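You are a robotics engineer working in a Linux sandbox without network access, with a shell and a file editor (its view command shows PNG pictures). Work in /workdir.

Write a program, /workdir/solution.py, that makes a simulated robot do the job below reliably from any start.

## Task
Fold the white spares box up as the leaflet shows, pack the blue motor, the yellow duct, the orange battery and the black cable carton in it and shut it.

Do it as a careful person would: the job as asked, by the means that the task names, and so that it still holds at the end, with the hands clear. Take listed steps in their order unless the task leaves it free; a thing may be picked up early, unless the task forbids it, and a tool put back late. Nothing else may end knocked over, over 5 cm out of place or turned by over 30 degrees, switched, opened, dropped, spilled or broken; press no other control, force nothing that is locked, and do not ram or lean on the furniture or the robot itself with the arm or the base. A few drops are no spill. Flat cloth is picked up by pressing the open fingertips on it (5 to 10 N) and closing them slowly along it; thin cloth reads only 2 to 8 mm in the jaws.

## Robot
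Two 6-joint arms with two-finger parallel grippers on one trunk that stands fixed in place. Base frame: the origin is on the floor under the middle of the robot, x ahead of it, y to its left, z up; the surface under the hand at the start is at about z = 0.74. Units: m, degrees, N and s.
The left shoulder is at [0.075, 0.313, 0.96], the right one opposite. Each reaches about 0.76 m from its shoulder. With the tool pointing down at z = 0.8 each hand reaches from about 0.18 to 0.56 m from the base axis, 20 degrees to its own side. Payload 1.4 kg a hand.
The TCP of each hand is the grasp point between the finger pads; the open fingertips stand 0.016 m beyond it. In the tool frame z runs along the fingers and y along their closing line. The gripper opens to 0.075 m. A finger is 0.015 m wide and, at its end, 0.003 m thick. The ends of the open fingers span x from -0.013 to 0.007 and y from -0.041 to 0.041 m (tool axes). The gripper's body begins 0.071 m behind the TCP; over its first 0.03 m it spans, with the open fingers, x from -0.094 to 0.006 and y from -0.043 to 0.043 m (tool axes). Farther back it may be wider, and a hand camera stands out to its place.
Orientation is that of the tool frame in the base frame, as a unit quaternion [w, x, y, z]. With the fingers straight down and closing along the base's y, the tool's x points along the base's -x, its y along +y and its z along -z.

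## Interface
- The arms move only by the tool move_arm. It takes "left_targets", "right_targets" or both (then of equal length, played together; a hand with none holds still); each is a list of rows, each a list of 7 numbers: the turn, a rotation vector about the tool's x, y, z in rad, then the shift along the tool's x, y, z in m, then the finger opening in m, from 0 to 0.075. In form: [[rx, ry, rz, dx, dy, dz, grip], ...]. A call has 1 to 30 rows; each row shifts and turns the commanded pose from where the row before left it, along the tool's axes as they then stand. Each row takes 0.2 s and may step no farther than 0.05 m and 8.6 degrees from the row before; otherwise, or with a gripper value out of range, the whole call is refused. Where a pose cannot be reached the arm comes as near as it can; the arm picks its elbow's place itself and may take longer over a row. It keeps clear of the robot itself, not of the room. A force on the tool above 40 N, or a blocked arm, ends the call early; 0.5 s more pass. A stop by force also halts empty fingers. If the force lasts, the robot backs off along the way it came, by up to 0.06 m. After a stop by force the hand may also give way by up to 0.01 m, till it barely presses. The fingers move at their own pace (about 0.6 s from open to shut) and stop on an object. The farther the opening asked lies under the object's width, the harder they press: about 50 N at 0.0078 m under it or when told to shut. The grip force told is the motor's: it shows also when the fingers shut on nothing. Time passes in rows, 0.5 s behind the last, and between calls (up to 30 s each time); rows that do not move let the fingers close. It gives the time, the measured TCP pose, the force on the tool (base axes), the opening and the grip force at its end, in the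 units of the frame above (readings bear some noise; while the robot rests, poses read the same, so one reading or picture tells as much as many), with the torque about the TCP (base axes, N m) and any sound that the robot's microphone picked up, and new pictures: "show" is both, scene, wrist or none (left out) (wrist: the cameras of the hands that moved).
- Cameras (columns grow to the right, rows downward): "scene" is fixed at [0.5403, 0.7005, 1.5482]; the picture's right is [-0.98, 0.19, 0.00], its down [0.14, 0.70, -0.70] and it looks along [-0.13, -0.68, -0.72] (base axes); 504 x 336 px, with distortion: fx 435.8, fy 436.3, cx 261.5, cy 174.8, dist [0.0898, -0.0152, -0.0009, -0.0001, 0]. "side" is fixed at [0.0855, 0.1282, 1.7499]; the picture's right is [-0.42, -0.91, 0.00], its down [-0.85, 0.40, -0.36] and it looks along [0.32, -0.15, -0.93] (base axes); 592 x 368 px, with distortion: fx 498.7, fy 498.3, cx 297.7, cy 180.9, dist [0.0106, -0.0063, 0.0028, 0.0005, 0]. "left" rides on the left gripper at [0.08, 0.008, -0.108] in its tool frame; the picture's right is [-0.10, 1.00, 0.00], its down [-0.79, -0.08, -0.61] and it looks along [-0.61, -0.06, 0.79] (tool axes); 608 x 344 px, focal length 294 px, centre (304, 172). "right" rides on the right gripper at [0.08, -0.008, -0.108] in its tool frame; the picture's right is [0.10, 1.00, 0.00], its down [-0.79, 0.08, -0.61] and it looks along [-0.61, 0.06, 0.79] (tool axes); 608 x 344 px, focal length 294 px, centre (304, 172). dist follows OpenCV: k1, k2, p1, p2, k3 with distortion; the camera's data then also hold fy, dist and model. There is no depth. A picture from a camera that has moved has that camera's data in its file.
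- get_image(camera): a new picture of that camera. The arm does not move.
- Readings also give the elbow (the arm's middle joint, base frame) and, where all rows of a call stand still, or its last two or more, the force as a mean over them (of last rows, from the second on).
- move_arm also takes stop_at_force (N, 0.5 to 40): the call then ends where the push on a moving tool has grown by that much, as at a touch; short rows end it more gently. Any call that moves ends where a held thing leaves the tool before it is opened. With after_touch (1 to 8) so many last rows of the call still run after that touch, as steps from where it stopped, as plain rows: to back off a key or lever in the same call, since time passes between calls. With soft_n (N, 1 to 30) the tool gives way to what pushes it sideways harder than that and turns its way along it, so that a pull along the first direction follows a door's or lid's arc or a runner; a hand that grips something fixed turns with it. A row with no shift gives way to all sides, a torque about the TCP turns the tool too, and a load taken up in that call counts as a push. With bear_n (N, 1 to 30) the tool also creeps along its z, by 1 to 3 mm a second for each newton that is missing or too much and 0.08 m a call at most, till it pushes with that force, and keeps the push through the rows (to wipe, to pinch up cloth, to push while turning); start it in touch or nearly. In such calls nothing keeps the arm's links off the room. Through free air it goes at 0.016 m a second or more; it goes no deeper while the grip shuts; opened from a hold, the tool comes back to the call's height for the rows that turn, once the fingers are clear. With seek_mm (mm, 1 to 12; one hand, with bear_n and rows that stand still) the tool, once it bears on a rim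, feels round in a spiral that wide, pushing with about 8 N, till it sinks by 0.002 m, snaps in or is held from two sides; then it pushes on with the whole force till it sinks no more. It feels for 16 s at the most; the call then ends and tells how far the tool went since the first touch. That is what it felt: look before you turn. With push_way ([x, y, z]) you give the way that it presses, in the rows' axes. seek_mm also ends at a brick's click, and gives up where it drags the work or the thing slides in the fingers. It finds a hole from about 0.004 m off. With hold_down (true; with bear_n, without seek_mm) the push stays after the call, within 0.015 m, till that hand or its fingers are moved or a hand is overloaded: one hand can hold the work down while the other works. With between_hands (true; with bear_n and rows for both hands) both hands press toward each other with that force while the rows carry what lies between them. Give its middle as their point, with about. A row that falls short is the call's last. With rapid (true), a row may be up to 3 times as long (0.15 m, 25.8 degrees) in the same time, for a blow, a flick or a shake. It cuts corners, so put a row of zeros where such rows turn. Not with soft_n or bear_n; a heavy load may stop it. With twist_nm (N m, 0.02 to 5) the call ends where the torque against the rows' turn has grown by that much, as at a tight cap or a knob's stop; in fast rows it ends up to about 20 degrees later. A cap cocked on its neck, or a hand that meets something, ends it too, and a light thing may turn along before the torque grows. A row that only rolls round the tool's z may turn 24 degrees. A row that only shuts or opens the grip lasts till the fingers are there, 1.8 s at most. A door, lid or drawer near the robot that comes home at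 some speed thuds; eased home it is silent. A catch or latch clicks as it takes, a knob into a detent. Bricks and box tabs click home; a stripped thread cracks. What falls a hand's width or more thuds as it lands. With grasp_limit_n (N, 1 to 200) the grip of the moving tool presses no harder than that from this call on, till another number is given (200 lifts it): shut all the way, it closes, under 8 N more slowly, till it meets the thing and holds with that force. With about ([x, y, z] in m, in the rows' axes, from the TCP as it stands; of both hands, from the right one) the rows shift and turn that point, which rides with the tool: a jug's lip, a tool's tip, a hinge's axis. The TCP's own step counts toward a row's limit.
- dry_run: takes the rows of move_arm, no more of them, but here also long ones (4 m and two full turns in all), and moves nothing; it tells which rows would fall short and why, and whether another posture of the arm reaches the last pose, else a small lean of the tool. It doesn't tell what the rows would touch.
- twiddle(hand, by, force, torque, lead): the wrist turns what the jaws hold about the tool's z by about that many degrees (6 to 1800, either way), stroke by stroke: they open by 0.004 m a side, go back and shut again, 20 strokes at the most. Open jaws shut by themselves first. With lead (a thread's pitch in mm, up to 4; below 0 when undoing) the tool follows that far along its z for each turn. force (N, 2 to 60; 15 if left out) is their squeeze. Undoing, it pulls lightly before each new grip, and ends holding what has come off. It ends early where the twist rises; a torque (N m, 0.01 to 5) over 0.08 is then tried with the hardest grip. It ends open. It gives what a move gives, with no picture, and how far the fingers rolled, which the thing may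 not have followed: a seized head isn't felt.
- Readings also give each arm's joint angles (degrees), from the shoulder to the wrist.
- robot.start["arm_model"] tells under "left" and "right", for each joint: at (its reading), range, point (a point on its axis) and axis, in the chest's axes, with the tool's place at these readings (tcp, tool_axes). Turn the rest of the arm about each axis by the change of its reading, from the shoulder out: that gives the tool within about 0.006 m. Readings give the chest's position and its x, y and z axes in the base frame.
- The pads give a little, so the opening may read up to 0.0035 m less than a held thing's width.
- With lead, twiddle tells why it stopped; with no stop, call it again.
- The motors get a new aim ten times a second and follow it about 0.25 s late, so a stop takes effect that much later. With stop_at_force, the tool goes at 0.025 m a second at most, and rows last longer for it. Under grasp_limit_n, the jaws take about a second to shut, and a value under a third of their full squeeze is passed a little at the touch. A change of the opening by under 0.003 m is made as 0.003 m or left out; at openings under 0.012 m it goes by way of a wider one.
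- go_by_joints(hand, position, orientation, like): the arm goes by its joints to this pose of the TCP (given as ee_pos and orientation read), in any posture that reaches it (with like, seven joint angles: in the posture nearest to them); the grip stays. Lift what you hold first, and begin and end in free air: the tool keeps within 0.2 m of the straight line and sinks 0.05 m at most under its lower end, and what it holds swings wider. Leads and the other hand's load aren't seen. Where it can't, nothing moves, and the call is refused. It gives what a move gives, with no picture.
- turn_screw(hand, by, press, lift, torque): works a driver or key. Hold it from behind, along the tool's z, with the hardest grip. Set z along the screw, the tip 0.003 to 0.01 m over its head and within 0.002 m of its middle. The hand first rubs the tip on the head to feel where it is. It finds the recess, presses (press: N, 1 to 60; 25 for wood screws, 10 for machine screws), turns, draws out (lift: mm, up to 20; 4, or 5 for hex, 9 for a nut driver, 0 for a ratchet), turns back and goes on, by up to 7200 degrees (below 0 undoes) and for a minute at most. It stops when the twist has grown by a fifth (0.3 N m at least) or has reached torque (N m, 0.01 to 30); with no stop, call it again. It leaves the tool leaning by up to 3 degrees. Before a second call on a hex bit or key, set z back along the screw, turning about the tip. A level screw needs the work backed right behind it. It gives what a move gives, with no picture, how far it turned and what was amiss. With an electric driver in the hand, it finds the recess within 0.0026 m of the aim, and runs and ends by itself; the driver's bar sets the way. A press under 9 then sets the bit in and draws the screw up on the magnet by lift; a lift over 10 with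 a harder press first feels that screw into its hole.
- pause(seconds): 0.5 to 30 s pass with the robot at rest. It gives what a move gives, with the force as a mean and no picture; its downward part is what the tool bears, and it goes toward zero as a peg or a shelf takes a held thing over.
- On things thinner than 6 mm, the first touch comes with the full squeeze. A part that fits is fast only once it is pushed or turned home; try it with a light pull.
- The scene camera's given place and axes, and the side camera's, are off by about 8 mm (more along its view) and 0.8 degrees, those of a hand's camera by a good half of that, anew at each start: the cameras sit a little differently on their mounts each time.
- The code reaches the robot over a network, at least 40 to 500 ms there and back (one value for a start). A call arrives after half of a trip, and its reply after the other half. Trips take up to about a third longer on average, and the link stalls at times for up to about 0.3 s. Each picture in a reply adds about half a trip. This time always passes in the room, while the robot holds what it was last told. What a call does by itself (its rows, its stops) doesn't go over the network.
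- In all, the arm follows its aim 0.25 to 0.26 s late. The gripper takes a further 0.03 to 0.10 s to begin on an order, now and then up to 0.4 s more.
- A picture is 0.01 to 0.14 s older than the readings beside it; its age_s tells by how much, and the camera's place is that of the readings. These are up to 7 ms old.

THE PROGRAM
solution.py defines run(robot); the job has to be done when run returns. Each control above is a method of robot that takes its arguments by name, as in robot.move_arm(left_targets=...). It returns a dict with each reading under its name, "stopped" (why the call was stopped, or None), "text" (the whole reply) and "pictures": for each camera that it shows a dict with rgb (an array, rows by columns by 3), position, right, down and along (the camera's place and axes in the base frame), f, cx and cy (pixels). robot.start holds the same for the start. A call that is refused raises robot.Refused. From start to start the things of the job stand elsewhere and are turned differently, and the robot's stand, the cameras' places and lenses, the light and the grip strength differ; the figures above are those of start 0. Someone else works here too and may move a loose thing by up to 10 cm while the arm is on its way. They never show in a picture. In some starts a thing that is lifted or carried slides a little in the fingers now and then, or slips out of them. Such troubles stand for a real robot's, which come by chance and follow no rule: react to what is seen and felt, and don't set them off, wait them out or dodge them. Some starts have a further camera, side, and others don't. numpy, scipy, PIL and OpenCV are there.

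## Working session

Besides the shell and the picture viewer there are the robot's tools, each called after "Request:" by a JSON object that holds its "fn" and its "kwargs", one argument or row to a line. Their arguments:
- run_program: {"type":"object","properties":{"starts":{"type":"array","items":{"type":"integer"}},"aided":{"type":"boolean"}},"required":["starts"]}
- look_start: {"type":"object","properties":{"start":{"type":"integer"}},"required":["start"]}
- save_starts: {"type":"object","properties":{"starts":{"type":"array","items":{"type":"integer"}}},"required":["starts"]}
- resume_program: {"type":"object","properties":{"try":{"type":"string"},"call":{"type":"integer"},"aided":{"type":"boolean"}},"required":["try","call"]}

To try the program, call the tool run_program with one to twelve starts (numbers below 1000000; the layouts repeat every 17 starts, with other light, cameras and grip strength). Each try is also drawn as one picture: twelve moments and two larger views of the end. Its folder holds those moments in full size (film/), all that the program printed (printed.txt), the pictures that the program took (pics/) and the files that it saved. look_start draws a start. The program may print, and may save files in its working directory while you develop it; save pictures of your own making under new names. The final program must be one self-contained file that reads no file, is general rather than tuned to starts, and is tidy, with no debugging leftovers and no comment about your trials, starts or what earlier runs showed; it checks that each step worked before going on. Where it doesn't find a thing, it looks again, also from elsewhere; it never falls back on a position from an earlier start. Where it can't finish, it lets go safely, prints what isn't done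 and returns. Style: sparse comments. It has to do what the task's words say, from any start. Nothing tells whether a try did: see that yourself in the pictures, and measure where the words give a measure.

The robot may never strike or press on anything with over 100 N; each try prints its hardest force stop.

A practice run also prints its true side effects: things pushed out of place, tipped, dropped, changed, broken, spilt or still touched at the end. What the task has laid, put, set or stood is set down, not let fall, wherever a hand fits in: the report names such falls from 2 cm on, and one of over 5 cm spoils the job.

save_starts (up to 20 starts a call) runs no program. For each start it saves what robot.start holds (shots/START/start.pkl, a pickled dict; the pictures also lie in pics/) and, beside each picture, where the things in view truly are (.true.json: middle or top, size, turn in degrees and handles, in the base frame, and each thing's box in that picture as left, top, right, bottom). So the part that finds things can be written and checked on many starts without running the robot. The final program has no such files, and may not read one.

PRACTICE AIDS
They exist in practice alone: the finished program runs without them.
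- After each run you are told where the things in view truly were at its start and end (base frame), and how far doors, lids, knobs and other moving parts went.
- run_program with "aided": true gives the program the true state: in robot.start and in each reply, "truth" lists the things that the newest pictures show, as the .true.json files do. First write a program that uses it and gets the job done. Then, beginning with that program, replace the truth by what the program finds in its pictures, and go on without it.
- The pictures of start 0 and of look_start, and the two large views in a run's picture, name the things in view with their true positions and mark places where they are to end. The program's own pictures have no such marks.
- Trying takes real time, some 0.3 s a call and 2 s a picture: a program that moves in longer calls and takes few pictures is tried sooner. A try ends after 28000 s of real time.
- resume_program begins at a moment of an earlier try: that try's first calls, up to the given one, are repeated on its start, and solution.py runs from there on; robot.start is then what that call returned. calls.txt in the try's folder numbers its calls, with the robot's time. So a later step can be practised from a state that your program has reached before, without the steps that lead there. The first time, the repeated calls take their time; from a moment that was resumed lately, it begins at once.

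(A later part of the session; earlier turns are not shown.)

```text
truly, parts that move: white spares box left lid wing turns from 90 (shut) to 0 (open) degrees: 0 at the start, 0 to 3.2 on the way, 1.2 at the end; white spares box lid flap turns from 90 (shut) to 0 (open) degrees: -0 at the start, -0 to -0 on the way, -0 at the end; white spares box left back ear turns from 90 (shut) to 0 (open) degrees: 0 at the start, -74.2 to 158 on the way, 90.8 at the end; white spares box lid turns from 90 (shut) to 0 (open) degrees: -0 at the start, -0.1 to 0.2 on the way, -0 at the end; white spares box back wall turns from 90 (shut) to 0 (open) degrees: -0 at the start, -0.1 to 7.6 on the way, 0.1 at the end; white spares box left side turns from 90 (shut) to 0 (open) degrees: 0 at the start, -0.1 to 159.5 on the way, 90 at the end; white spares box right lid wing turns from 90 (shut) to 0 (open) degrees: 0 at the start, 0 to 2.8 on the way, 1.3 at the end; white spares box right back ear turns from 90 (shut) to 0 (open) degrees: 0 at the start, -74.3 to 157.8 on the way, 90.6 at the end
Trying to raise the lid: there is no room to raise the lid.
Trying to raise the lid: there is no room to raise the lid.
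Trying to raise the lid: there is no room to raise the lid.
Trying to raise the lid: there is no room to raise the lid.
Trying to raise the lid: there is no room to raise the lid.
Trying to raise the lid: there is no room to raise the lid.
Trying to raise the lid: there is no room to raise the lid.
Trying to raise the lid: there is no room to raise the lid.
Trying to raise the lid: there is no room to raise the lid.
Trying to raise the lid: there is no room to raise the lid.
Trying to raise the lid: there is no room to raise the lid.
Trying to raise the lid: there is no room to raise the lid.
Not done: raise the lid, fold the left wing, fold the right wing, fold the flap, pack the black cable carton, pack the orange battery, pack the yellow duct, pack the blue motor, shut the lid.

start 3: the program ran to its end; ended at 1234 s after 927 calls; force stops 13, the hardest at 46 N; side effects: none; picture: runs/059_start3/film.png
truly, at the start (base frame, m): white spares box middle [0.431, 0.058, 0.741], turned -65.0 degrees; blue motor middle [0.549, 0.329, 0.754], turned -21.0 degrees; white spares box inside top [0.432, 0.059, 0.743], turned -65.0 degrees; yellow duct middle [0.364, 0.364, 0.753], turned -78.0 degrees; orange battery middle [0.472, -0.148, 0.75], turned 64.0 degrees; black cable carton middle [0.669, -0.094, 0.749], turned 158.0 degrees; white spares box left side middle [0.379, 0.169, 0.741], turned to 0.0 degrees (shut 90.0, open 0.0); white spares box left front ear middle [0.305, 0.135, 0.741], turned to -0.0 degrees (shut 90.0, open 0.0); white spares box left back ear middle [0.451, 0.202, 0.741], turned to 0.0 degrees (shut 90.0, open 0.0); white spares box front wall middle [0.358, 0.025, 0.741], turned to -0.0 degrees (shut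 90.0, open 0.0); white spares box wall top middle [0.337, 0.015, 0.741], turned to -0.0 degrees (shut 90.0, open 0.0); white spares box left lid wing middle [0.525, 0.226, 0.741], turned to 0.0 degrees (shut 90.0, open 0.0); white spares box inner wall middle [0.316, 0.005, 0.741], turned to 0.0 degrees (shut 90.0, open 0.0); white spares box back wall middle [0.503, 0.092, 0.741], turned to -0.0 degrees (shut 90.0, open 0.0); white spares box lid middle [0.571, 0.124, 0.741], turned to -0.0 degrees (shut 90.0, open 0.0); white spares box right side middle [0.482, -0.052, 0.741], turned to 0.0 degrees (shut 90.0, open 0.0)
truly, at the end (base frame, m): white spares box middle [0.341, 0.036, 0.741], turned -26.0 degrees; blue motor middle [0.294, 0.069, 0.757], turned -53.0 degrees; white spares box inside top [0.342, 0.038, 0.743], turned -26.0 degrees; yellow duct middle [0.406, 0.008, 0.756], turned -117.0 degrees; orange battery middle [0.327, 0.05, 0.753], turned 64.0 degrees; black cable carton middle [0.359, 0.025, 0.752], turned -116.0 degrees; spinner nut middle [0.415, 0.505, 0.749], turned -90.0 degrees; guard ring nut middle [0.41, 0.585, 0.746], turned -90.0 degrees; desk fan motor middle [0.41, 0.67, 0.778], turned -90.0 degrees; white spares box left lid wing middle [0.301, 0.176, 0.81], turned to 87.6 degrees (shut 90.0, open 0.0); white spares box lid flap middle [0.402, 0.162, 0.867], turned to 34.1 degrees (shut 90.0, open 0.0); front guard middle [0.565, 0.545, 0.767], turned -90.0 degrees; white spares box lid middle [0.394, 0.145, 0.802], turned to 51.0 degrees (shut 90.0, open 0.0); white spares box left back ear middle [0.296, 0.121, 0.762], turned to 88.9 degrees (shut 90.0, open 0.0); white spares box left side middle [0.25, 0.08, 0.762], turned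 to 90.2 degrees (shut 90.0, open 0.0); white spares box back wall middle [0.376, 0.107, 0.747], turned to 15.1 degrees (shut 90.0, open 0.0)
truly, parts that move: white spares box left side turns from 90 (shut) to 0 (open) degrees: 0 at the start, -0.1 to 159.4 on the way, 90.2 at the end; white spares box left front ear turns from 90 (shut) to 0 (open) degrees: -0 at the start, -74.2 to 158.4 on the way, 89.5 at the end; white spares box left back ear turns from 90 (shut) to 0 (open) degrees: 0 at the start, -74.2 to 166.9 on the way, 88.9 at the end; white spares box front wall turns from 90 (shut) to 0 (open) degrees: -0 at the start, -0.1 to 91.5 on the way, 89.3 at the end; white spares box wall top turns from 90 (shut) to 0 (open) degrees: -0 at the start, -0 to 97.7 on the way, 91.9 at the end; white spares box left lid wing turns from 90 (shut) to 0 (open) degrees: 0 at the start, 0 to 157.2 on the way, 87.6 at the end; white spares box inner wall turns from 90 (shut) to 0 (open) degrees: 0 at the start, 0 to 109.9 on the way, 87.1 at the end; white spares box back wall turns from 90 (shut) to 0 (open) degrees: -0 at the start, -0.2 to 91.1 on the way, 15.1 at the end
Trying to pack the black cable carton: there is no room to pack the black cable carton.
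Trying to shut the lid: stopped in row 12 (left hand): the force on the tool passed its limit at 43 N (the readings are from after the stop); the commanded pose is now the measured one.
Trying to shut the lid: stopped in row 11 (left hand): the arm was blocked (hand on the other arm); the commanded pose is now the measured one.
Trying to shut the lid: stopped in row 11 (left hand): the force on the tool passed its limit at 43 N (the readings are from after the stop); the commanded pose is now the measured one.
Trying to shut the lid: there is no room to shut the lid.
Trying to shut the lid: there is no room to shut the lid.
Trying to shut the lid: there is no room to shut the lid.
Trying to shut the lid: there is no room to shut the lid.
Trying to shut the lid: there is no room to shut the lid.
Trying to shut the lid: there is no room to shut the lid.
Trying to shut the lid: there is no room to shut the lid.
Not done: shut the lid.

start 4: the program ran to its end; ended at 1754 s after 1085 calls; force stops 12, the hardest at 44 N; side effects: none; picture: runs/059_start4/film.png
truly, at the start (base frame, m): white spares box middle [0.444, -0.065, 0.741], turned -107.0 degrees; blue motor middle [0.565, 0.163, 0.754], turned 112.0 degrees; white spares box inside top [0.445, -0.065, 0.743], turned -107.0 degrees; yellow duct middle [0.453, 0.17, 0.753], turned -113.0 degrees; orange battery middle [0.469, -0.282, 0.75], turned 101.0 degrees; black cable carton middle [0.638, -0.285, 0.749], turned -123.0 degrees; guard ring nut middle [0.41, 0.435, 0.746], turned -90.0 degrees; desk fan motor middle [0.41, 0.52, 0.778], turned -90.0 degrees; spinner nut middle [0.415, 0.355, 0.749], turned -90.0 degrees; front guard middle [0.565, 0.395, 0.767], turned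 -90.0 degrees; propeller middle [0.577, 0.565, 0.752], turned -75.0 degrees; desk fan base middle [0.495, 0.735, 0.769], turned -90.0 degrees; white spares box left front ear middle [0.402, 0.076, 0.741], turned to -0.0 degrees (shut 90.0, open 0.0); white spares box right side middle [0.408, -0.181, 0.741], turned to 0.0 degrees (shut 90.0, open 0.0); white spares box right back ear middle [0.483, -0.204, 0.741], turned to 0.0 degrees (shut 90.0, open 0.0); white spares box right front ear middle [0.33, -0.157, 0.741], turned to -0.0 degrees (shut 90.0, open 0.0)
truly, at the end (base frame, m): desk fan motor middle [0.41, 0.52, 0.778], turned -90.0 degrees; guard ring nut middle [0.41, 0.435, 0.746], turned -90.0 degrees; front guard middle [0.565, 0.395, 0.767], turned -90.0 degrees; propeller middle [0.577, 0.565, 0.752], turned -75.0 degrees; desk fan base middle [0.495, 0.735, 0.769], turned -90.0 degrees; white spares box wall top middle [0.373, -0.126, 0.783], turned to 88.7 degrees (shut 90.0, open 0.0); white spares box lid flap middle [0.374, -0.117, 0.787], turned to 91.1 degrees (shut 90.0, open 0.0); white spares box front wall middle [0.373, -0.129, 0.762], turned to 89.3 degrees (shut 90.0, open 0.0)
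truly, parts that move: white spares box left front ear turns from 90 (shut) to 0 (open) degrees: -0 at the start, -76.9 to 158.8 on the way, 89.5 at the end; white spares box right side turns from 90 (shut) to 0 (open) degrees: 0 at the start, -0.1 to 159.3 on the way, 91.7 at the end; white spares box right back ear turns from 90 (shut) to 0 (open) degrees: 0 at the start, -73.8 to 167.5 on the way, 89.4 at the end; white spares box right front ear turns from 90 (shut) to 0 (open) degrees: -0 at the start, -73.9 to 158 on the way, 89.5 at the end; white spares box wall top turns from 90 (shut) to 0 (open) degrees: -0 at the start, -0 to 97.9 on the way, 88.7 at the end; white spares box inner wall turns from 90 (shut) to 0 (open) degrees: 0 at the start, 0 to 109.5 on the way, 90.3 at the end; white spares box front wall turns from 90 (shut) to 0 (open) degrees: -0 at the start, -0.2 to 91.5 on the way, 89.3 at the end; white spares box left side turns from 90 (shut) to 0 (open) degrees: 0 at the start, -0.1 to 160.1 on the way, 91.6 at the end
Trying to shut the lid: stopped in row 11 (left hand): the force on the tool passed its limit at 42 N (the readings are from after the stop); the commanded pose is now the measured one.
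Trying to shut the lid: stopped in row 11 (left hand): the arm was blocked (hand on something outside); the commanded pose is now the measured one.
Trying to shut the lid: stopped in row 11 (left hand): the force on the tool passed its limit at 41 N (the readings are from after the stop); the commanded pose is now the measured one.
Trying to shut the lid: stopped in row 11 (left hand): the arm was blocked (hand on something outside); the commanded pose is now the measured one.
Trying to shut the lid: stopped in row 11 (left hand): the arm was blocked (hand on something outside); the commanded pose is now the measured one.
The box is folded, packed and shut.

start 5: the program ran to its end; ended at 392 s after 265 calls; force stops 0; side effects: none; picture: runs/059_start5/film.png
truly, at the start (base frame, m): white spares box middle [0.265, 0.056, 0.741], turned -72.0 degrees; blue motor middle [0.48, 0.324, 0.754], turned 113.0 degrees; white spares box inside top [0.267, 0.057, 0.743], turned -72.0 degrees; yellow duct middle [0.368, 0.293, 0.753], turned 35.0 degrees; orange battery middle [0.21, -0.169, 0.75], turned -56.0 degrees; black cable carton middle [0.458, -0.162, 0.749], turned 160.0 degrees; white spares box left back ear middle [0.303, 0.197, 0.741], turned to 0.0 degrees (shut 90.0, open 0.0); white spares box left side middle [0.227, 0.173, 0.741], turned to 0.0 degrees (shut 90.0, open 0.0); white spares box right side middle [0.303, -0.06, 0.741], turned to 0.0 degrees (shut 90.0, open 0.0); white spares box right front ear middle [0.225, -0.085, 0.741], turned to -0.0 degrees (shut 90.0, open 0.0); white spares box left lid wing middle [0.38, 0.211, 0.741], turned to 0.0 degrees (shut 90.0, open 0.0); white spares box back wall middle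 [0.341, 0.081, 0.741], turned to -0.0 degrees (shut 90.0, open 0.0); white spares box lid middle [0.412, 0.104, 0.741], turned to -0.0 degrees (shut 90.0, open 0.0); white spares box right back ear middle [0.378, -0.035, 0.741], turned to 0.0 degrees (shut 90.0, open 0.0); white spares box left front ear middle [0.15, 0.147, 0.741], turned to -0.0 degrees (shut 90.0, open 0.0); white spares box front wall middle [0.189, 0.032, 0.741], turned to -0.0 degrees (shut 90.0, open 0.0)
truly, at the end (base frame, m): white spares box middle [0.265, 0.056, 0.741], turned -72.0 degrees; blue motor middle [0.418, 0.355, 0.754], turned 119.0 degrees; white spares box inside top [0.267, 0.057, 0.743], turned -72.0 degrees; yellow duct middle [0.368, 0.293, 0.753], turned 35.0 degrees; orange battery middle [0.21, -0.169, 0.75], turned -56.0 degrees; black cable carton middle [0.458, -0.162, 0.749], turned 160.0 degrees; spinner nut middle [0.265, 0.455, 0.749], turned -90.0 degrees; guard ring nut middle [0.26, 0.535, 0.746], turned -90.0 degrees; front guard middle [0.415, 0.495, 0.767], turned -90.0 degrees; propeller middle [0.427, 0.665, 0.752], turned -75.0 degrees; white spares box left back ear middle [0.303, 0.197, 0.741], turned to 0.0 degrees (shut 90.0, open 0.0); white spares box left lid wing middle [0.38, 0.211, 0.741], turned to 0.0 degrees (shut 90.0, open 0.0); white spares box left side middle [0.227, 0.173, 0.741], turned to 0.0 degrees (shut 90.0, open 0.0); desk fan base middle [0.345, 0.835, 0.769], turned -90.0 degrees
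truly, parts that move: white spares box left back ear turns from 90 (shut) to 0 (open) degrees: 0 at the start, 0 to 0 on the way, 0 at the end; white spares box left side turns from 90 (shut) to 0 (open) degrees: 0 at the start, 0 to 0 on the way, 0 at the end; white spares box right side turns from 90 (shut) to 0 (open) degrees: 0 at the start, 0 to 0 on the way, 0 at the end; white spares box right front ear turns from 90 (shut) to 0 (open) degrees: -0 at the start, -0 to -0 on the way, -0 at the end; white spares box left lid wing turns from 90 (shut) to 0 (open) degrees: 0 at the start, 0 to 0 on the way, 0 at the end; white spares box back wall turns from 90 (shut) to 0 (open) degrees: -0 at the start, -0 to -0 on the way, -0 at the end; white spares box lid turns from 90 (shut) to 0 (open) degrees: -0 at the start, -0 to -0 on the way, -0 at the end; white spares box right back ear turns from 90 (shut) to 0 (open) degrees: 0 at the start, 0 to 0 on the way, 0 at the end
Trying to make room: the arm fell short.
Trying to make room: the arm fell short.
Trying to make room: the arm fell short.
Trying to make room: the arm fell short.
Trying to make room: the arm fell short.
Trying to make room: the arm fell short.
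Trying to make room: the arm fell short.
Trying to make room: the arm fell short.
Trying to make room: the arm fell short.
Trying to make room: the arm fell short.
Trying to make room: the arm fell short.
Trying to make room: the arm fell short.
Not done: make room, raise the sides, fold in the ears of the left side, fold in the ears of the right side, roll in the front wall, raise the lid, fold the left wing, fold the right wing, fold the flap, pack the black cable carton, pack the orange battery, pack the yellow duct, pack the blue motor, shut the lid.

start 6: the program ran to its end; ended at 966 s after 812 calls; force stops 1, the hardest at 40 N; side effects: none; picture: runs/059_start6/film.png
truly, at the start (base frame, m): white spares box middle [0.371, -0.07, 0.741], turned -108.0 degrees; blue motor middle [0.477, 0.234, 0.754], turned -65.0 degrees; white spares box inside top [0.373, -0.071, 0.743], turned -108.0 degrees; yellow duct middle [0.441, 0.118, 0.753], turned -11.0 degrees; orange battery middle [0.321, -0.312, 0.75], turned -59.0 degrees; black cable carton middle [0.488, -0.353, 0.749], turned -95.0 degrees; white spares box right side middle [0.333, -0.186, 0.741], turned to 0.0 degrees (shut 90.0, open 0.0); white spares box right back ear middle [0.408, -0.211, 0.741], turned to 0.0 degrees (shut 90.0, open 0.0); white spares box right front ear middle [0.256, -0.16, 0.741], turned to -0.0 degrees (shut 90.0, open 0.0); white spares box right lid wing middle [0.485, -0.226, 0.741], turned to 0.0 degrees (shut 90.0, open 0.0); white spares box left front ear middle [0.332, 0.071, 0.741], turned to -0.0 degrees (shut 90.0, open 0.0); white spares box inner wall middle [0.251, -0.03, 0.741], turned to -0.0 degrees (shut 90.0, open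 0.0); white spares box back wall middle [0.447, -0.095, 0.741], turned to -0.0 degrees (shut 90.0, open 0.0); white spares box wall top middle [0.273, -0.037, 0.741], turned to -0.0 degrees (shut 90.0, open 0.0); white spares box front wall middle [0.296, -0.045, 0.741], turned to -0.0 degrees (shut 90.0, open 0.0); white spares box left side middle [0.41, 0.046, 0.741], turned to 0.0 degrees (shut 90.0, open 0.0)
truly, at the end (base frame, m): white spares box inside top [0.382, 0.0, 0.743], turned -3.0 degrees; guard ring nut middle [0.36, 0.435, 0.746], turned -90.0 degrees; spinner nut middle [0.365, 0.355, 0.749], turned -90.0 degrees; front guard middle [0.515, 0.395, 0.767], turned -90.0 degrees
truly, parts that move: white spares box right side turns from 90 (shut) to 0 (open) degrees: 0 at the start, -0.1 to 160 on the way, 90.6 at the end; white spares box right back ear turns from 90 (shut) to 0 (open) degrees: 0 at the start, -76.3 to 163.9 on the way, 89.3 at the end; white spares box right front ear turns from 90 (shut) to 0 (open) degrees: -0 at the start, -76.3 to 158.1 on the way, 89.5 at the end; white spares box right lid wing turns from 90 (shut) to 0 (open) degrees: 0 at the start, 0 to 158.9 on the way, 89.6 at the end; white spares box left front ear turns from 90 (shut) to 0 (open) degrees: -0 at the start, -76.6 to 158.4 on the way, 89.5 at the end; white spares box inner wall turns from 90 (shut) to 0 (open) degrees: -0 at the start, -0 to 109.8 on the way, 96.7 at the end; white spares box back wall turns from 90 (shut) to 0 (open) degrees: -0 at the start, -0.4 to 91.6 on the way, 87.2 at the end; white spares box wall top turns from 90 (shut) to 0 (open) degrees: -0 at the start, -0 to 98.4 on the way, 82.2 at the end
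Trying to raise the sides: the left side still lies flat.
The box is folded, packed and shut.

start 7: the program ran to its end; ended at 579 s after 402 calls; force stops 0; side effects: none; picture: runs/059_start7/film.png
truly, at the start (base frame, m): white spares box middle [0.41, 0.022, 0.741], turned 159.0 degrees; blue motor middle [0.324, 0.259, 0.754], turned -72.0 degrees; white spares box inside top [0.41, 0.021, 0.743], turned 159.0 degrees; yellow duct middle [0.596, 0.156, 0.753], turned -93.0 degrees; orange battery middle [0.651, -0.354, 0.75], turned 143.0 degrees; black cable carton middle [0.437, -0.332, 0.749], turned -13.0 degrees; white spares box right front ear middle [0.326, 0.142, 0.741], turned to -0.0 degrees (shut 90.0, open 0.0); white spares box right side middle [0.296, 0.066, 0.741], turned to 0.0 degrees (shut 90.0, open 0.0); white spares box front wall middle [0.439, 0.097, 0.741], turned to -0.0 degrees (shut 90.0, open 0.0); white spares box wall top middle [0.447, 0.119, 0.741], turned to -0.0 degrees (shut 90.0, open 0.0); white spares box right back ear middle [0.268, -0.008, 0.741], turned to 0.0 degrees (shut 90.0, open 0.0); white spares box inner wall middle [0.456, 0.141, 0.741], turned to 0.0 degrees (shut 90.0, open 0.0); white spares box back wall middle [0.382, -0.052, 0.741], turned to -0.0 degrees (shut 90.0, open 0.0); white spares box right lid wing middle [0.25, -0.084, 0.741], turned to 0.0 degrees (shut 90.0, open 0.0); white spares box lid middle [0.355, -0.122, 0.741], turned to -0.0 degrees (shut 90.0, open 0.0); white spares box left front ear middle [0.553, 0.055, 0.741], turned to -0.0 degrees (shut 90.0, open 0.0)
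truly, at the end (base frame, m): white spares box middle [0.394, 0.015, 0.742], turned 117.0 degrees; blue motor middle [0.306, 0.289, 0.754], turned -65.0 degrees; white spares box inside top [0.393, 0.014, 0.743], turned 117.0 degrees; yellow duct middle [0.596, 0.156, 0.753], turned -93.0 degrees; orange battery middle [0.514, -0.259, 0.75], turned -173.0 degrees; black cable carton middle [0.437, -0.332, 0.749], turned -13.0 degrees; desk fan motor middle [0.36, 0.52, 0.778], turned -90.0 degrees; spinner nut middle [0.365, 0.355, 0.749], turned -90.0 degrees; front guard middle [0.515, 0.395, 0.767], turned -90.0 degrees; propeller middle [0.527, 0.565, 0.752], turned -75.0 degrees; desk fan base middle [0.445, 0.735, 0.769], turned -90.0 degrees; white spares box left lid wing middle [0.305, -0.155, 0.742], turned to 1.4 degrees (shut 90.0, open 0.0); white spares box right front ear middle [0.412, 0.161, 0.742], turned to -0.0 degrees (shut 90.0, open 0.0); white spares box right side middle [0.339, 0.124, 0.742], turned to 0.9 degrees (shut 90.0, open 0.0); white spares box left back ear middle [0.379, -0.129, 0.742], turned to 0.7 degrees (shut 90.0, open 0.0); white spares box right back ear middle [0.269, 0.088, 0.742], turned to -0.1 degrees (shut 90.0, open 0.0)
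truly, parts that move: white spares box right front ear turns from 90 (shut) to 0 (open) degrees: -0 at the start, -0.1 to 0.3 on the way, -0 at the end; white spares box right side turns from 90 (shut) to 0 (open) degrees: 0 at the start, -0.1 to 0.9 on the way, 0.9 at the end; white spares box front wall turns from 90 (shut) to 0 (open) degrees: -0 at the start, -0 to 0.5 on the way, 0.5 at the end; white spares box wall top turns from 90 (shut) to 0 (open) degrees: -0 at the start, -0 to 0.1 on the way, -0 at the end; white spares box right back ear turns from 90 (shut) to 0 (open) degrees: 0 at the start, -0.1 to 0.1 on the way, -0.1 at the end; white spares box inner wall turns from 90 (shut) to 0 (open) degrees: 0 at the start, 0 to 0 on the way, 0 at the end; white spares box back wall turns from 90 (shut) to 0 (open) degrees: -0 at the start, -0.1 to 0.3 on the way, 0.2 at the end; white spares box right lid wing turns from 90 (shut) to 0 (open) degrees: 0 at the start, 0 to 0.4 on the way, 0.4 at the end
Trying to raise the sides: the left side still lies flat.
Trying to raise the sides: the left side still lies flat.
Trying to raise the sides: the left side still lies flat.
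Trying to raise the sides: the left side still lies flat.
Trying to raise the sides: the left side still lies flat.
Trying to raise the sides: the left side still lies flat.
Trying to raise the sides: the left side still lies flat.
Trying to raise the sides: the left side still lies flat.
Trying to raise the sides: the left side still lies flat.
Trying to raise the sides: the left side still lies flat.
Not done: raise the sides, fold in the ears of the left side, fold in the ears of the right side, roll in the front wall, raise the lid, fold the left wing, fold the right wing, fold the flap, pack the black cable carton, pack the orange battery, pack the yellow duct, pack the blue motor, shut the lid.

start 8: the program ran to its end; ended at 710 s after 514 calls; force stops 1, the hardest at 40 N; side effects: none; picture: runs/059_start8/film.png
truly, at the start (base frame, m): white spares box middle [0.296, 0.027, 0.741], turned -80.0 degrees; blue motor middle [0.314, 0.23, 0.754], turned 98.0 degrees; white spares box inside top [0.298, 0.027, 0.743], turned -80.0 degrees; yellow duct middle [0.318, 0.329, 0.753], turned 74.0 degrees; orange battery middle [0.524, -0.238, 0.75], turned 112.0 degrees; black cable carton middle [0.323, -0.209, 0.749], turned 122.0 degrees; white spares box right side middle [0.318, -0.094, 0.741], turned to 0.0 degrees (shut 90.0, open 0.0); white spares box right front ear middle [0.238, -0.108, 0.741], turned to 0.0 degrees (shut 90.0, open 0.0); white spares box left back ear middle [0.353, 0.16, 0.741], turned to 0.0 degrees (shut 90.0, open 0.0); white spares box right back ear middle [0.396, -0.08, 0.741], turned to 0.0 degrees (shut 90.0, open 0.0); white spares box left side middle [0.275, 0.147, 0.741], turned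 to 0.0 degrees (shut 90.0, open 0.0); white spares box left lid wing middle [0.431, 0.164, 0.741], turned to 0.0 degrees (shut 90.0, open 0.0); white spares box front wall middle [0.218, 0.013, 0.741], turned to -0.0 degrees (shut 90.0, open 0.0); white spares box left front ear middle [0.195, 0.132, 0.741], turned to -0.0 degrees (shut 90.0, open 0.0); white spares box wall top middle [0.194, 0.008, 0.741], turned to -0.0 degrees (shut 90.0, open 0.0); white spares box right lid wing middle [0.47, -0.056, 0.741], turned to 0.0 degrees (shut 90.0, open 0.0)
truly, at the end (base frame, m): white spares box middle [0.359, 0.016, 0.741], turned -90.0 degrees; blue motor middle [0.398, 0.358, 0.754], turned 124.0 degrees; white spares box inside top [0.361, 0.016, 0.743], turned -90.0 degrees; yellow duct middle [0.318, 0.329, 0.753], turned 74.0 degrees; orange battery middle [0.524, -0.238, 0.75], turned 112.0 degrees; black cable carton middle [0.396, -0.266, 0.749], turned -174.0 degrees; spinner nut middle [0.315, 0.455, 0.749], turned -90.0 degrees; guard ring nut middle [0.31, 0.535, 0.746], turned -90.0 degrees; desk fan motor middle [0.31, 0.62, 0.778], turned -90.0 degrees; front guard middle [0.465, 0.495, 0.767], turned -90.0 degrees; propeller middle [0.477, 0.665, 0.752], turned -75.0 degrees; white spares box left front ear middle [0.281, 0.134, 0.759], turned to -32.0 degrees (shut 90.0, open 0.0); white spares box right front ear middle [0.285, -0.101, 0.763], turned to -42.3 degrees (shut 90.0, open 0.0); white spares box left side middle [0.358, 0.121, 0.762], turned to 80.4 degrees (shut 90.0, open 0.0); desk fan base middle [0.395, 0.835, 0.769], turned -90.0 degrees; white spares box left back ear middle [0.433, 0.135, 0.759], turned to -35.5 degrees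 (shut 90.0, open 0.0)
truly, parts that move: white spares box right side turns from 90 (shut) to 0 (open) degrees: 0 at the start, -0.1 to 160.2 on the way, 94.2 at the end; white spares box right front ear turns from 90 (shut) to 0 (open) degrees: 0 at the start, -77.3 to 0.3 on the way, -42.3 at the end; white spares box left back ear turns from 90 (shut) to 0 (open) degrees: 0 at the start, -74 to 0.5 on the way, -35.5 at the end; white spares box right back ear turns from 90 (shut) to 0 (open) degrees: 0 at the start, -77.3 to 0.6 on the way, -42.3 at the end; white spares box left side turns from 90 (shut) to 0 (open) degrees: 0 at the start, -0.1 to 159.4 on the way, 80.4 at the end; white spares box left lid wing turns from 90 (shut) to 0 (open) degrees: 0 at the start, 0 to 1.5 on the way, 1.3 at the end; white spares box front wall turns from 90 (shut) to 0 (open) degrees: -0 at the start, -0 to 1.9 on the way, 0.2 at the end; white spares box left front ear turns from 90 (shut) to 0 (open) degrees: -0 at the start, -74.1 to 0.2 on the way, -32 at the end
Trying to make room: the black cable carton has moved.
Trying to fold in the ears of the left side: the arm fell short.
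Trying to fold in the ears of the left side: the arm fell short.
Trying to fold in the ears of the left side: the arm fell short.
Trying to fold in the ears of the left side: the arm fell short.
Trying to fold in the ears of the left side: the arm fell short.
Trying to fold in the ears of the left side: the arm fell short.
Trying to fold in the ears of the left side: the arm fell short.
Trying to fold in the ears of the left side: the arm fell short.
Trying to fold in the ears of the left side: the arm fell short.
Trying to fold in the ears of the left side: the arm fell short.
Trying to fold in the ears of the left side: the arm fell short.
Not done: fold in the ears of the left side, fold in the ears of the right side, roll in the front wall, raise the lid, fold the left wing, fold the right wing, fold the flap, pack the black cable carton, pack the orange battery, pack the yellow duct, pack the blue motor, shut the lid.

start 9: the program ran to its end; ended at 450 s after 391 calls; force stops 0; side effects: none; picture: runs/059_start9/film.png
truly, at the start (base frame, m): white spares box middle [0.372, -0.009, 0.741], turned -178.0 degrees; blue motor middle [0.363, 0.293, 0.754], turned 112.0 degrees; white spares box inside top [0.372, -0.011, 0.743], turned -178.0 degrees; yellow duct middle [0.234, 0.279, 0.753], turned -159.0 degrees; orange battery middle [0.263, -0.267, 0.75], turned -101.0 degrees; black cable carton middle [0.477, -0.306, 0.749], turned -77.0 degrees; white spares box lid middle [0.377, -0.163, 0.741], turned to -0.0 degrees (shut 90.0, open 0.0); white spares box lid flap middle [0.38, -0.233, 0.741], turned to 0.0 degrees (shut 90.0, open 0.0); white spares box inner wall middle [0.368, 0.118, 0.741], turned to 0.0 degrees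 (shut 90.0, open 0.0); white spares box right lid wing middle [0.266, -0.169, 0.741], turned to 0.0 degrees (shut 90.0, open 0.0); white spares box wall top middle [0.369, 0.095, 0.741], turned to -0.0 degrees (shut 90.0, open 0.0); white spares box back wall middle [0.375, -0.089, 0.741], turned to -0.0 degrees (shut 90.0, open 0.0); white spares box front wall middle [0.37, 0.071, 0.741], turned to -0.0 degrees (shut 90.0, open 0.0); white spares box right back ear middle [0.253, -0.092, 0.741], turned to 0.0 degrees (shut 90.0, open 0.0); white spares box left lid wing middle [0.489, -0.162, 0.741], turned to 0.0 degrees (shut 90.0, open 0.0); white spares box right front ear middle [0.248, 0.068, 0.741], turned to -0.0 degrees (shut 90.0, open 0.0)
truly, at the end (base frame, m): white spares box middle [0.39, 0.013, 0.741], turned 112.0 degrees; blue motor middle [0.331, 0.339, 0.754], turned 122.0 degrees; white spares box inside top [0.388, 0.013, 0.743], turned 112.0 degrees; yellow duct middle [0.234, 0.279, 0.753], turned -159.0 degrees; orange battery middle [0.378, -0.317, 0.75], turned 177.0 degrees; black cable carton middle [0.477, -0.306, 0.749], turned -77.0 degrees; guard ring nut middle [0.31, 0.485, 0.746], turned -90.0 degrees; desk fan motor middle [0.31, 0.57, 0.778], turned -90.0 degrees; spinner nut middle [0.315, 0.405, 0.749], turned -90.0 degrees; front guard middle [0.465, 0.445, 0.767], turned -90.0 degrees; propeller middle [0.477, 0.615, 0.752], turned -75.0 degrees; white spares box left lid wing middle [0.286, -0.149, 0.742], turned to 0.5 degrees (shut 90.0, open 0.0); desk fan base middle [0.395, 0.785, 0.769], turned -90.0 degrees; white spares box right side middle [0.344, 0.127, 0.742], turned to 0.2 degrees (shut 90.0, open 0.0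); white spares box right front ear middle [0.42, 0.157, 0.742], turned to 0.0 degrees (shut 90.0, open 0.0); white spares box left back ear middle [0.362, -0.129, 0.742], turned to 0.5 degrees (shut 90.0, open 0.0)
truly, parts that move: white spares box lid turns from 90 (shut) to 0 (open) degrees: -0 at the start, -0.4 to 0.5 on the way, -0.4 at the end; white spares box lid flap turns from 90 (shut) to 0 (open) degrees: 0 at the start, 0 to 0.4 on the way, 0.2 at the end; white spares box inner wall turns from 90 (shut) to 0 (open) degrees: 0 at the start, 0 to 0 on the way, -0 at the end; white spares box right lid wing turns from 90 (shut) to 0 (open) degrees: 0 at the start, 0 to 0.4 on the way, 0.3 at the end; white spares box wall top turns from 90 (shut) to 0 (open) degrees: -0 at the start, -0 to 0.5 on the way, 0.2 at the end; white spares box back wall turns from 90 (shut) to 0 (open) degrees: -0 at the start, -0.1 to 0.3 on the way, 0.3 at the end; white spares box front wall turns from 90 (shut) to 0 (open) degrees: -0 at the start, -0.1 to 0.5 on the way, 0.5 at the end; white spares box right back ear turns from 90 (shut) to 0 (open) degrees: 0 at the start, 0 to 0.6 on the way, 0 at the end
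Trying to raise the sides: the left side still lies flat.
Trying to raise the sides: the left side still lies flat.
Trying to raise the sides: the left side still lies flat.
Trying to raise the sides: the left side still lies flat.
Trying to raise the sides: the left side still lies flat.
Trying to raise the sides: the left side still lies flat.
Trying to raise the sides: the left side still lies flat.
Trying to raise the sides: the left side still lies flat.
Trying to raise the sides: the left side still lies flat.
Not done: raise the sides, fold in the ears of the left side, fold in the ears of the right side, roll in the front wall, raise the lid, fold the left wing, fold the right wing, fold the flap, pack the black cable carton, pack the orange battery, pack the yellow duct, pack the blue motor, shut the lid.

start 10: the program ran to its end; ended at 495 s after 439 calls; force stops 0; side effects: none; picture: runs/059_start10/film.png
truly, at the start (base frame, m): white spares box middle [0.258, -0.127, 0.741], turned -90.0 degrees; blue motor middle [0.496, 0.023, 0.754], turned -42.0 degrees; white spares box inside top [0.259, -0.127, 0.743], turned -90.0 degrees; yellow duct middle [0.46, 0.225, 0.753], turned 76.0 degrees; orange battery middle [0.43, -0.344, 0.75], turned -67.0 degrees; black cable carton middle [0.338, -0.335, 0.749], turned 120.0 degrees; spinner nut middle [0.265, 0.355, 0.749], turned -90.0 degrees; front guard middle [0.415, 0.395, 0.767], turned -90.0 degrees; guard ring nut middle [0.26, 0.435, 0.746], turned -90.0 degrees; white spares box right back ear middle [0.336, -0.249, 0.741], turned to 0.0 degrees (shut 90.0, open 0.0); white spares box right lid wing middle [0.413, -0.24, 0.741], turned to 0.0 degrees (shut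 90.0, open 0.0); white spares box right side middle [0.257, -0.249, 0.741], turned to 0.0 degrees (shut 90.0, open 0.0); white spares box back wall middle [0.337, -0.128, 0.741], turned to -0.0 degrees (shut 90.0, open 0.0); white spares box lid middle [0.412, -0.128, 0.741], turned to -0.0 degrees (shut 90.0, open 0.0); white spares box right front ear middle [0.175, -0.248, 0.741], turned to 0.0 degrees (shut 90.0, open 0.0); propeller middle [0.427, 0.565, 0.752], turned -75.0 degrees
truly, at the end (base frame, m): white spares box middle [0.306, -0.06, 0.741], turned -86.0 degrees; blue motor middle [0.3, 0.276, 0.754], turned -16.0 degrees; white spares box inside top [0.308, -0.06, 0.743], turned -86.0 degrees; yellow duct middle [0.511, 0.273, 0.753], turned 83.0 degrees; orange battery middle [0.43, -0.344, 0.75], turned -67.0 degrees; black cable carton middle [0.338, -0.335, 0.749], turned 120.0 degrees; desk fan motor middle [0.26, 0.52, 0.778], turned -90.0 degrees; spinner nut middle [0.265, 0.355, 0.749], turned -90.0 degrees; front guard middle [0.415, 0.395, 0.767], turned -90.0 degrees; propeller middle [0.427, 0.565, 0.752], turned -75.0 degrees; white spares box right front ear middle [0.233, -0.187, 0.742], turned to 0.2 degrees (shut 90.0, open 0.0); white spares box right side middle [0.314, -0.182, 0.741], turned to 0.0 degrees (shut 90.0, open 0.0); white spares box right back ear middle [0.393, -0.177, 0.742], turned to 0.7 degrees (shut 90.0, open 0.0); white spares box right lid wing middle [0.47, -0.162, 0.742], turned to 1.3 degrees (shut 90.0, open 0.0)
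truly, parts that move: white spares box right back ear turns from 90 (shut) to 0 (open) degrees: 0 at the start, -0.4 to 0.7 on the way, 0.7 at the end; white spares box right lid wing turns from 90 (shut) to 0 (open) degrees: 0 at the start, 0 to 1.3 on the way, 1.3 at the end; white spares box right side turns from 90 (shut) to 0 (open) degrees: 0 at the start, -1.2 to 1.3 on the way, 0 at the end; white spares box back wall turns from 90 (shut) to 0 (open) degrees: -0 at the start, -0 to 0.4 on the way, 0.3 at the end; white spares box lid turns from 90 (shut) to 0 (open) degrees: -0 at the start, -0 to -0 on the way, 0 at the end; white spares box right front ear turns from 90 (shut) to 0 (open) degrees: 0 at the start, -0.4 to 0.2 on the way, 0.2 at the end; white spares box front wall turns from 90 (shut) to 0 (open) degrees: -0 at the start, -0 to 1.2 on the way, 1.1 at the end; white spares box left side turns from 90 (shut) to 0 (open) degrees: 0 at the start, -0.1 to 7.6 on the way, 7.6 at the end
Trying to raise the sides: the left side still lies flat.
Trying to raise the sides: the left side still lies flat.
Trying to raise the sides: the left side still lies flat.
Trying to raise the sides: the left side still lies flat.
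Trying to raise the sides: the left side still lies flat.
Trying to raise the sides: the left side still lies flat.
Trying to raise the sides: the left side still lies flat.
Trying to raise the sides: the left side still lies flat.
Trying to raise the sides: the left side still lies flat.
Trying to raise the sides: the right side still lies flat.
Trying to raise the sides: the right side still lies flat.
Not done: raise the sides, fold in the ears of the left side, fold in the ears of the right side, roll in the front wall, raise the lid, fold the left wing, fold the right wing, fold the flap, pack the black cable carton, pack the orange battery, pack the yellow duct, pack the blue motor, shut the lid.

start 15: the program ran to its end; ended at 1231 s after 866 calls; force stops 1, the hardest at 40 N; side effects: none; picture: runs/059_start15/film.png
truly, at the start (base frame, m): white spares box middle [0.467, -0.028, 0.741], turned -1.0 degrees; blue motor middle [0.296, 0.02, 0.754], turned -57.0 degrees; white spares box inside top [0.467, -0.026, 0.743], turned -1.0 degrees; yellow duct middle [0.303, 0.237, 0.753], turned -42.0 degrees; orange battery middle [0.42, -0.284, 0.75], turned 102.0 degrees; black cable carton middle [0.599, -0.272, 0.749], turned 42.0 degrees; white spares box left front ear middle [0.343, -0.107, 0.741], turned to -0.0 degrees (shut 90.0, open 0.0); white spares box inner wall middle [0.464, -0.155, 0.741], turned to 0.0 degrees (shut 90.0, open 0.0); white spares box wall top middle [0.464, -0.131, 0.741], turned to -0.0 degrees (shut 90.0, open 0.0); white spares box left back ear middle [0.346, 0.054, 0.741], turned to 0.0 degrees (shut 90.0, open 0.0); white spares box front wall middle [0.465, -0.107, 0.741], turned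 to -0.0 degrees (shut 90.0, open 0.0); white spares box left lid wing middle [0.358, 0.131, 0.741], turned to 0.0 degrees (shut 90.0, open 0.0); white spares box left side middle [0.344, -0.025, 0.741], turned to 0.0 degrees (shut 90.0, open 0.0); white spares box back wall middle [0.468, 0.052, 0.741], turned to -0.0 degrees (shut 90.0, open 0.0); white spares box lid middle [0.47, 0.127, 0.741], turned to -0.0 degrees (shut 90.0, open 0.0); white spares box right front ear middle [0.587, -0.111, 0.741], turned to -0.0 degrees (shut 90.0, open 0.0)
truly, at the end (base frame, m): white spares box inside top [0.376, -0.04, 0.743], turned -1.0 degrees; spinner nut middle [0.365, 0.455, 0.749], turned -90.0 degrees; guard ring nut middle [0.36, 0.535, 0.746], turned -90.0 degrees; white spares box wall top middle [0.375, -0.098, 0.783], turned to 89.0 degrees (shut 90.0, open 0.0)
truly, parts that move: white spares box left front ear turns from 90 (shut) to 0 (open) degrees: -0 at the start, -74.5 to 154.6 on the way, 89.5 at the end; white spares box inner wall turns from 90 (shut) to 0 (open) degrees: 0 at the start, 0 to 109.6 on the way, 90 at the end; white spares box wall top turns from 90 (shut) to 0 (open) degrees: -0 at the start, -0.1 to 98.6 on the way, 89 at the end; white spares box left back ear turns from 90 (shut) to 0 (open) degrees: 0 at the start, -74.5 to 169.2 on the way, 89.4 at the end; white spares box front wall turns from 90 (shut) to 0 (open) degrees: -0 at the start, -0.1 to 90.8 on the way, 89.3 at the end; white spares box left lid wing turns from 90 (shut) to 0 (open) degrees: 0 at the start, 0 to 157.1 on the way, 89.5 at the end; white spares box left side turns from 90 (shut) to 0 (open) degrees: 0 at the start, -0.2 to 159.5 on the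 way, 91.9 at the end; white spares box back wall turns from 90 (shut) to 0 (open) degrees: -0 at the start, -0.2 to 91.4 on the way, 86.9 at the end
Trying to raise the sides: the arm fell short.
Trying to raise the sides: stopped in row 2 (left hand): the force on the tool passed its limit at 40 N (the readings are from after the stop); the commanded pose is now the measured one.
The box is folded, packed and shut.
```

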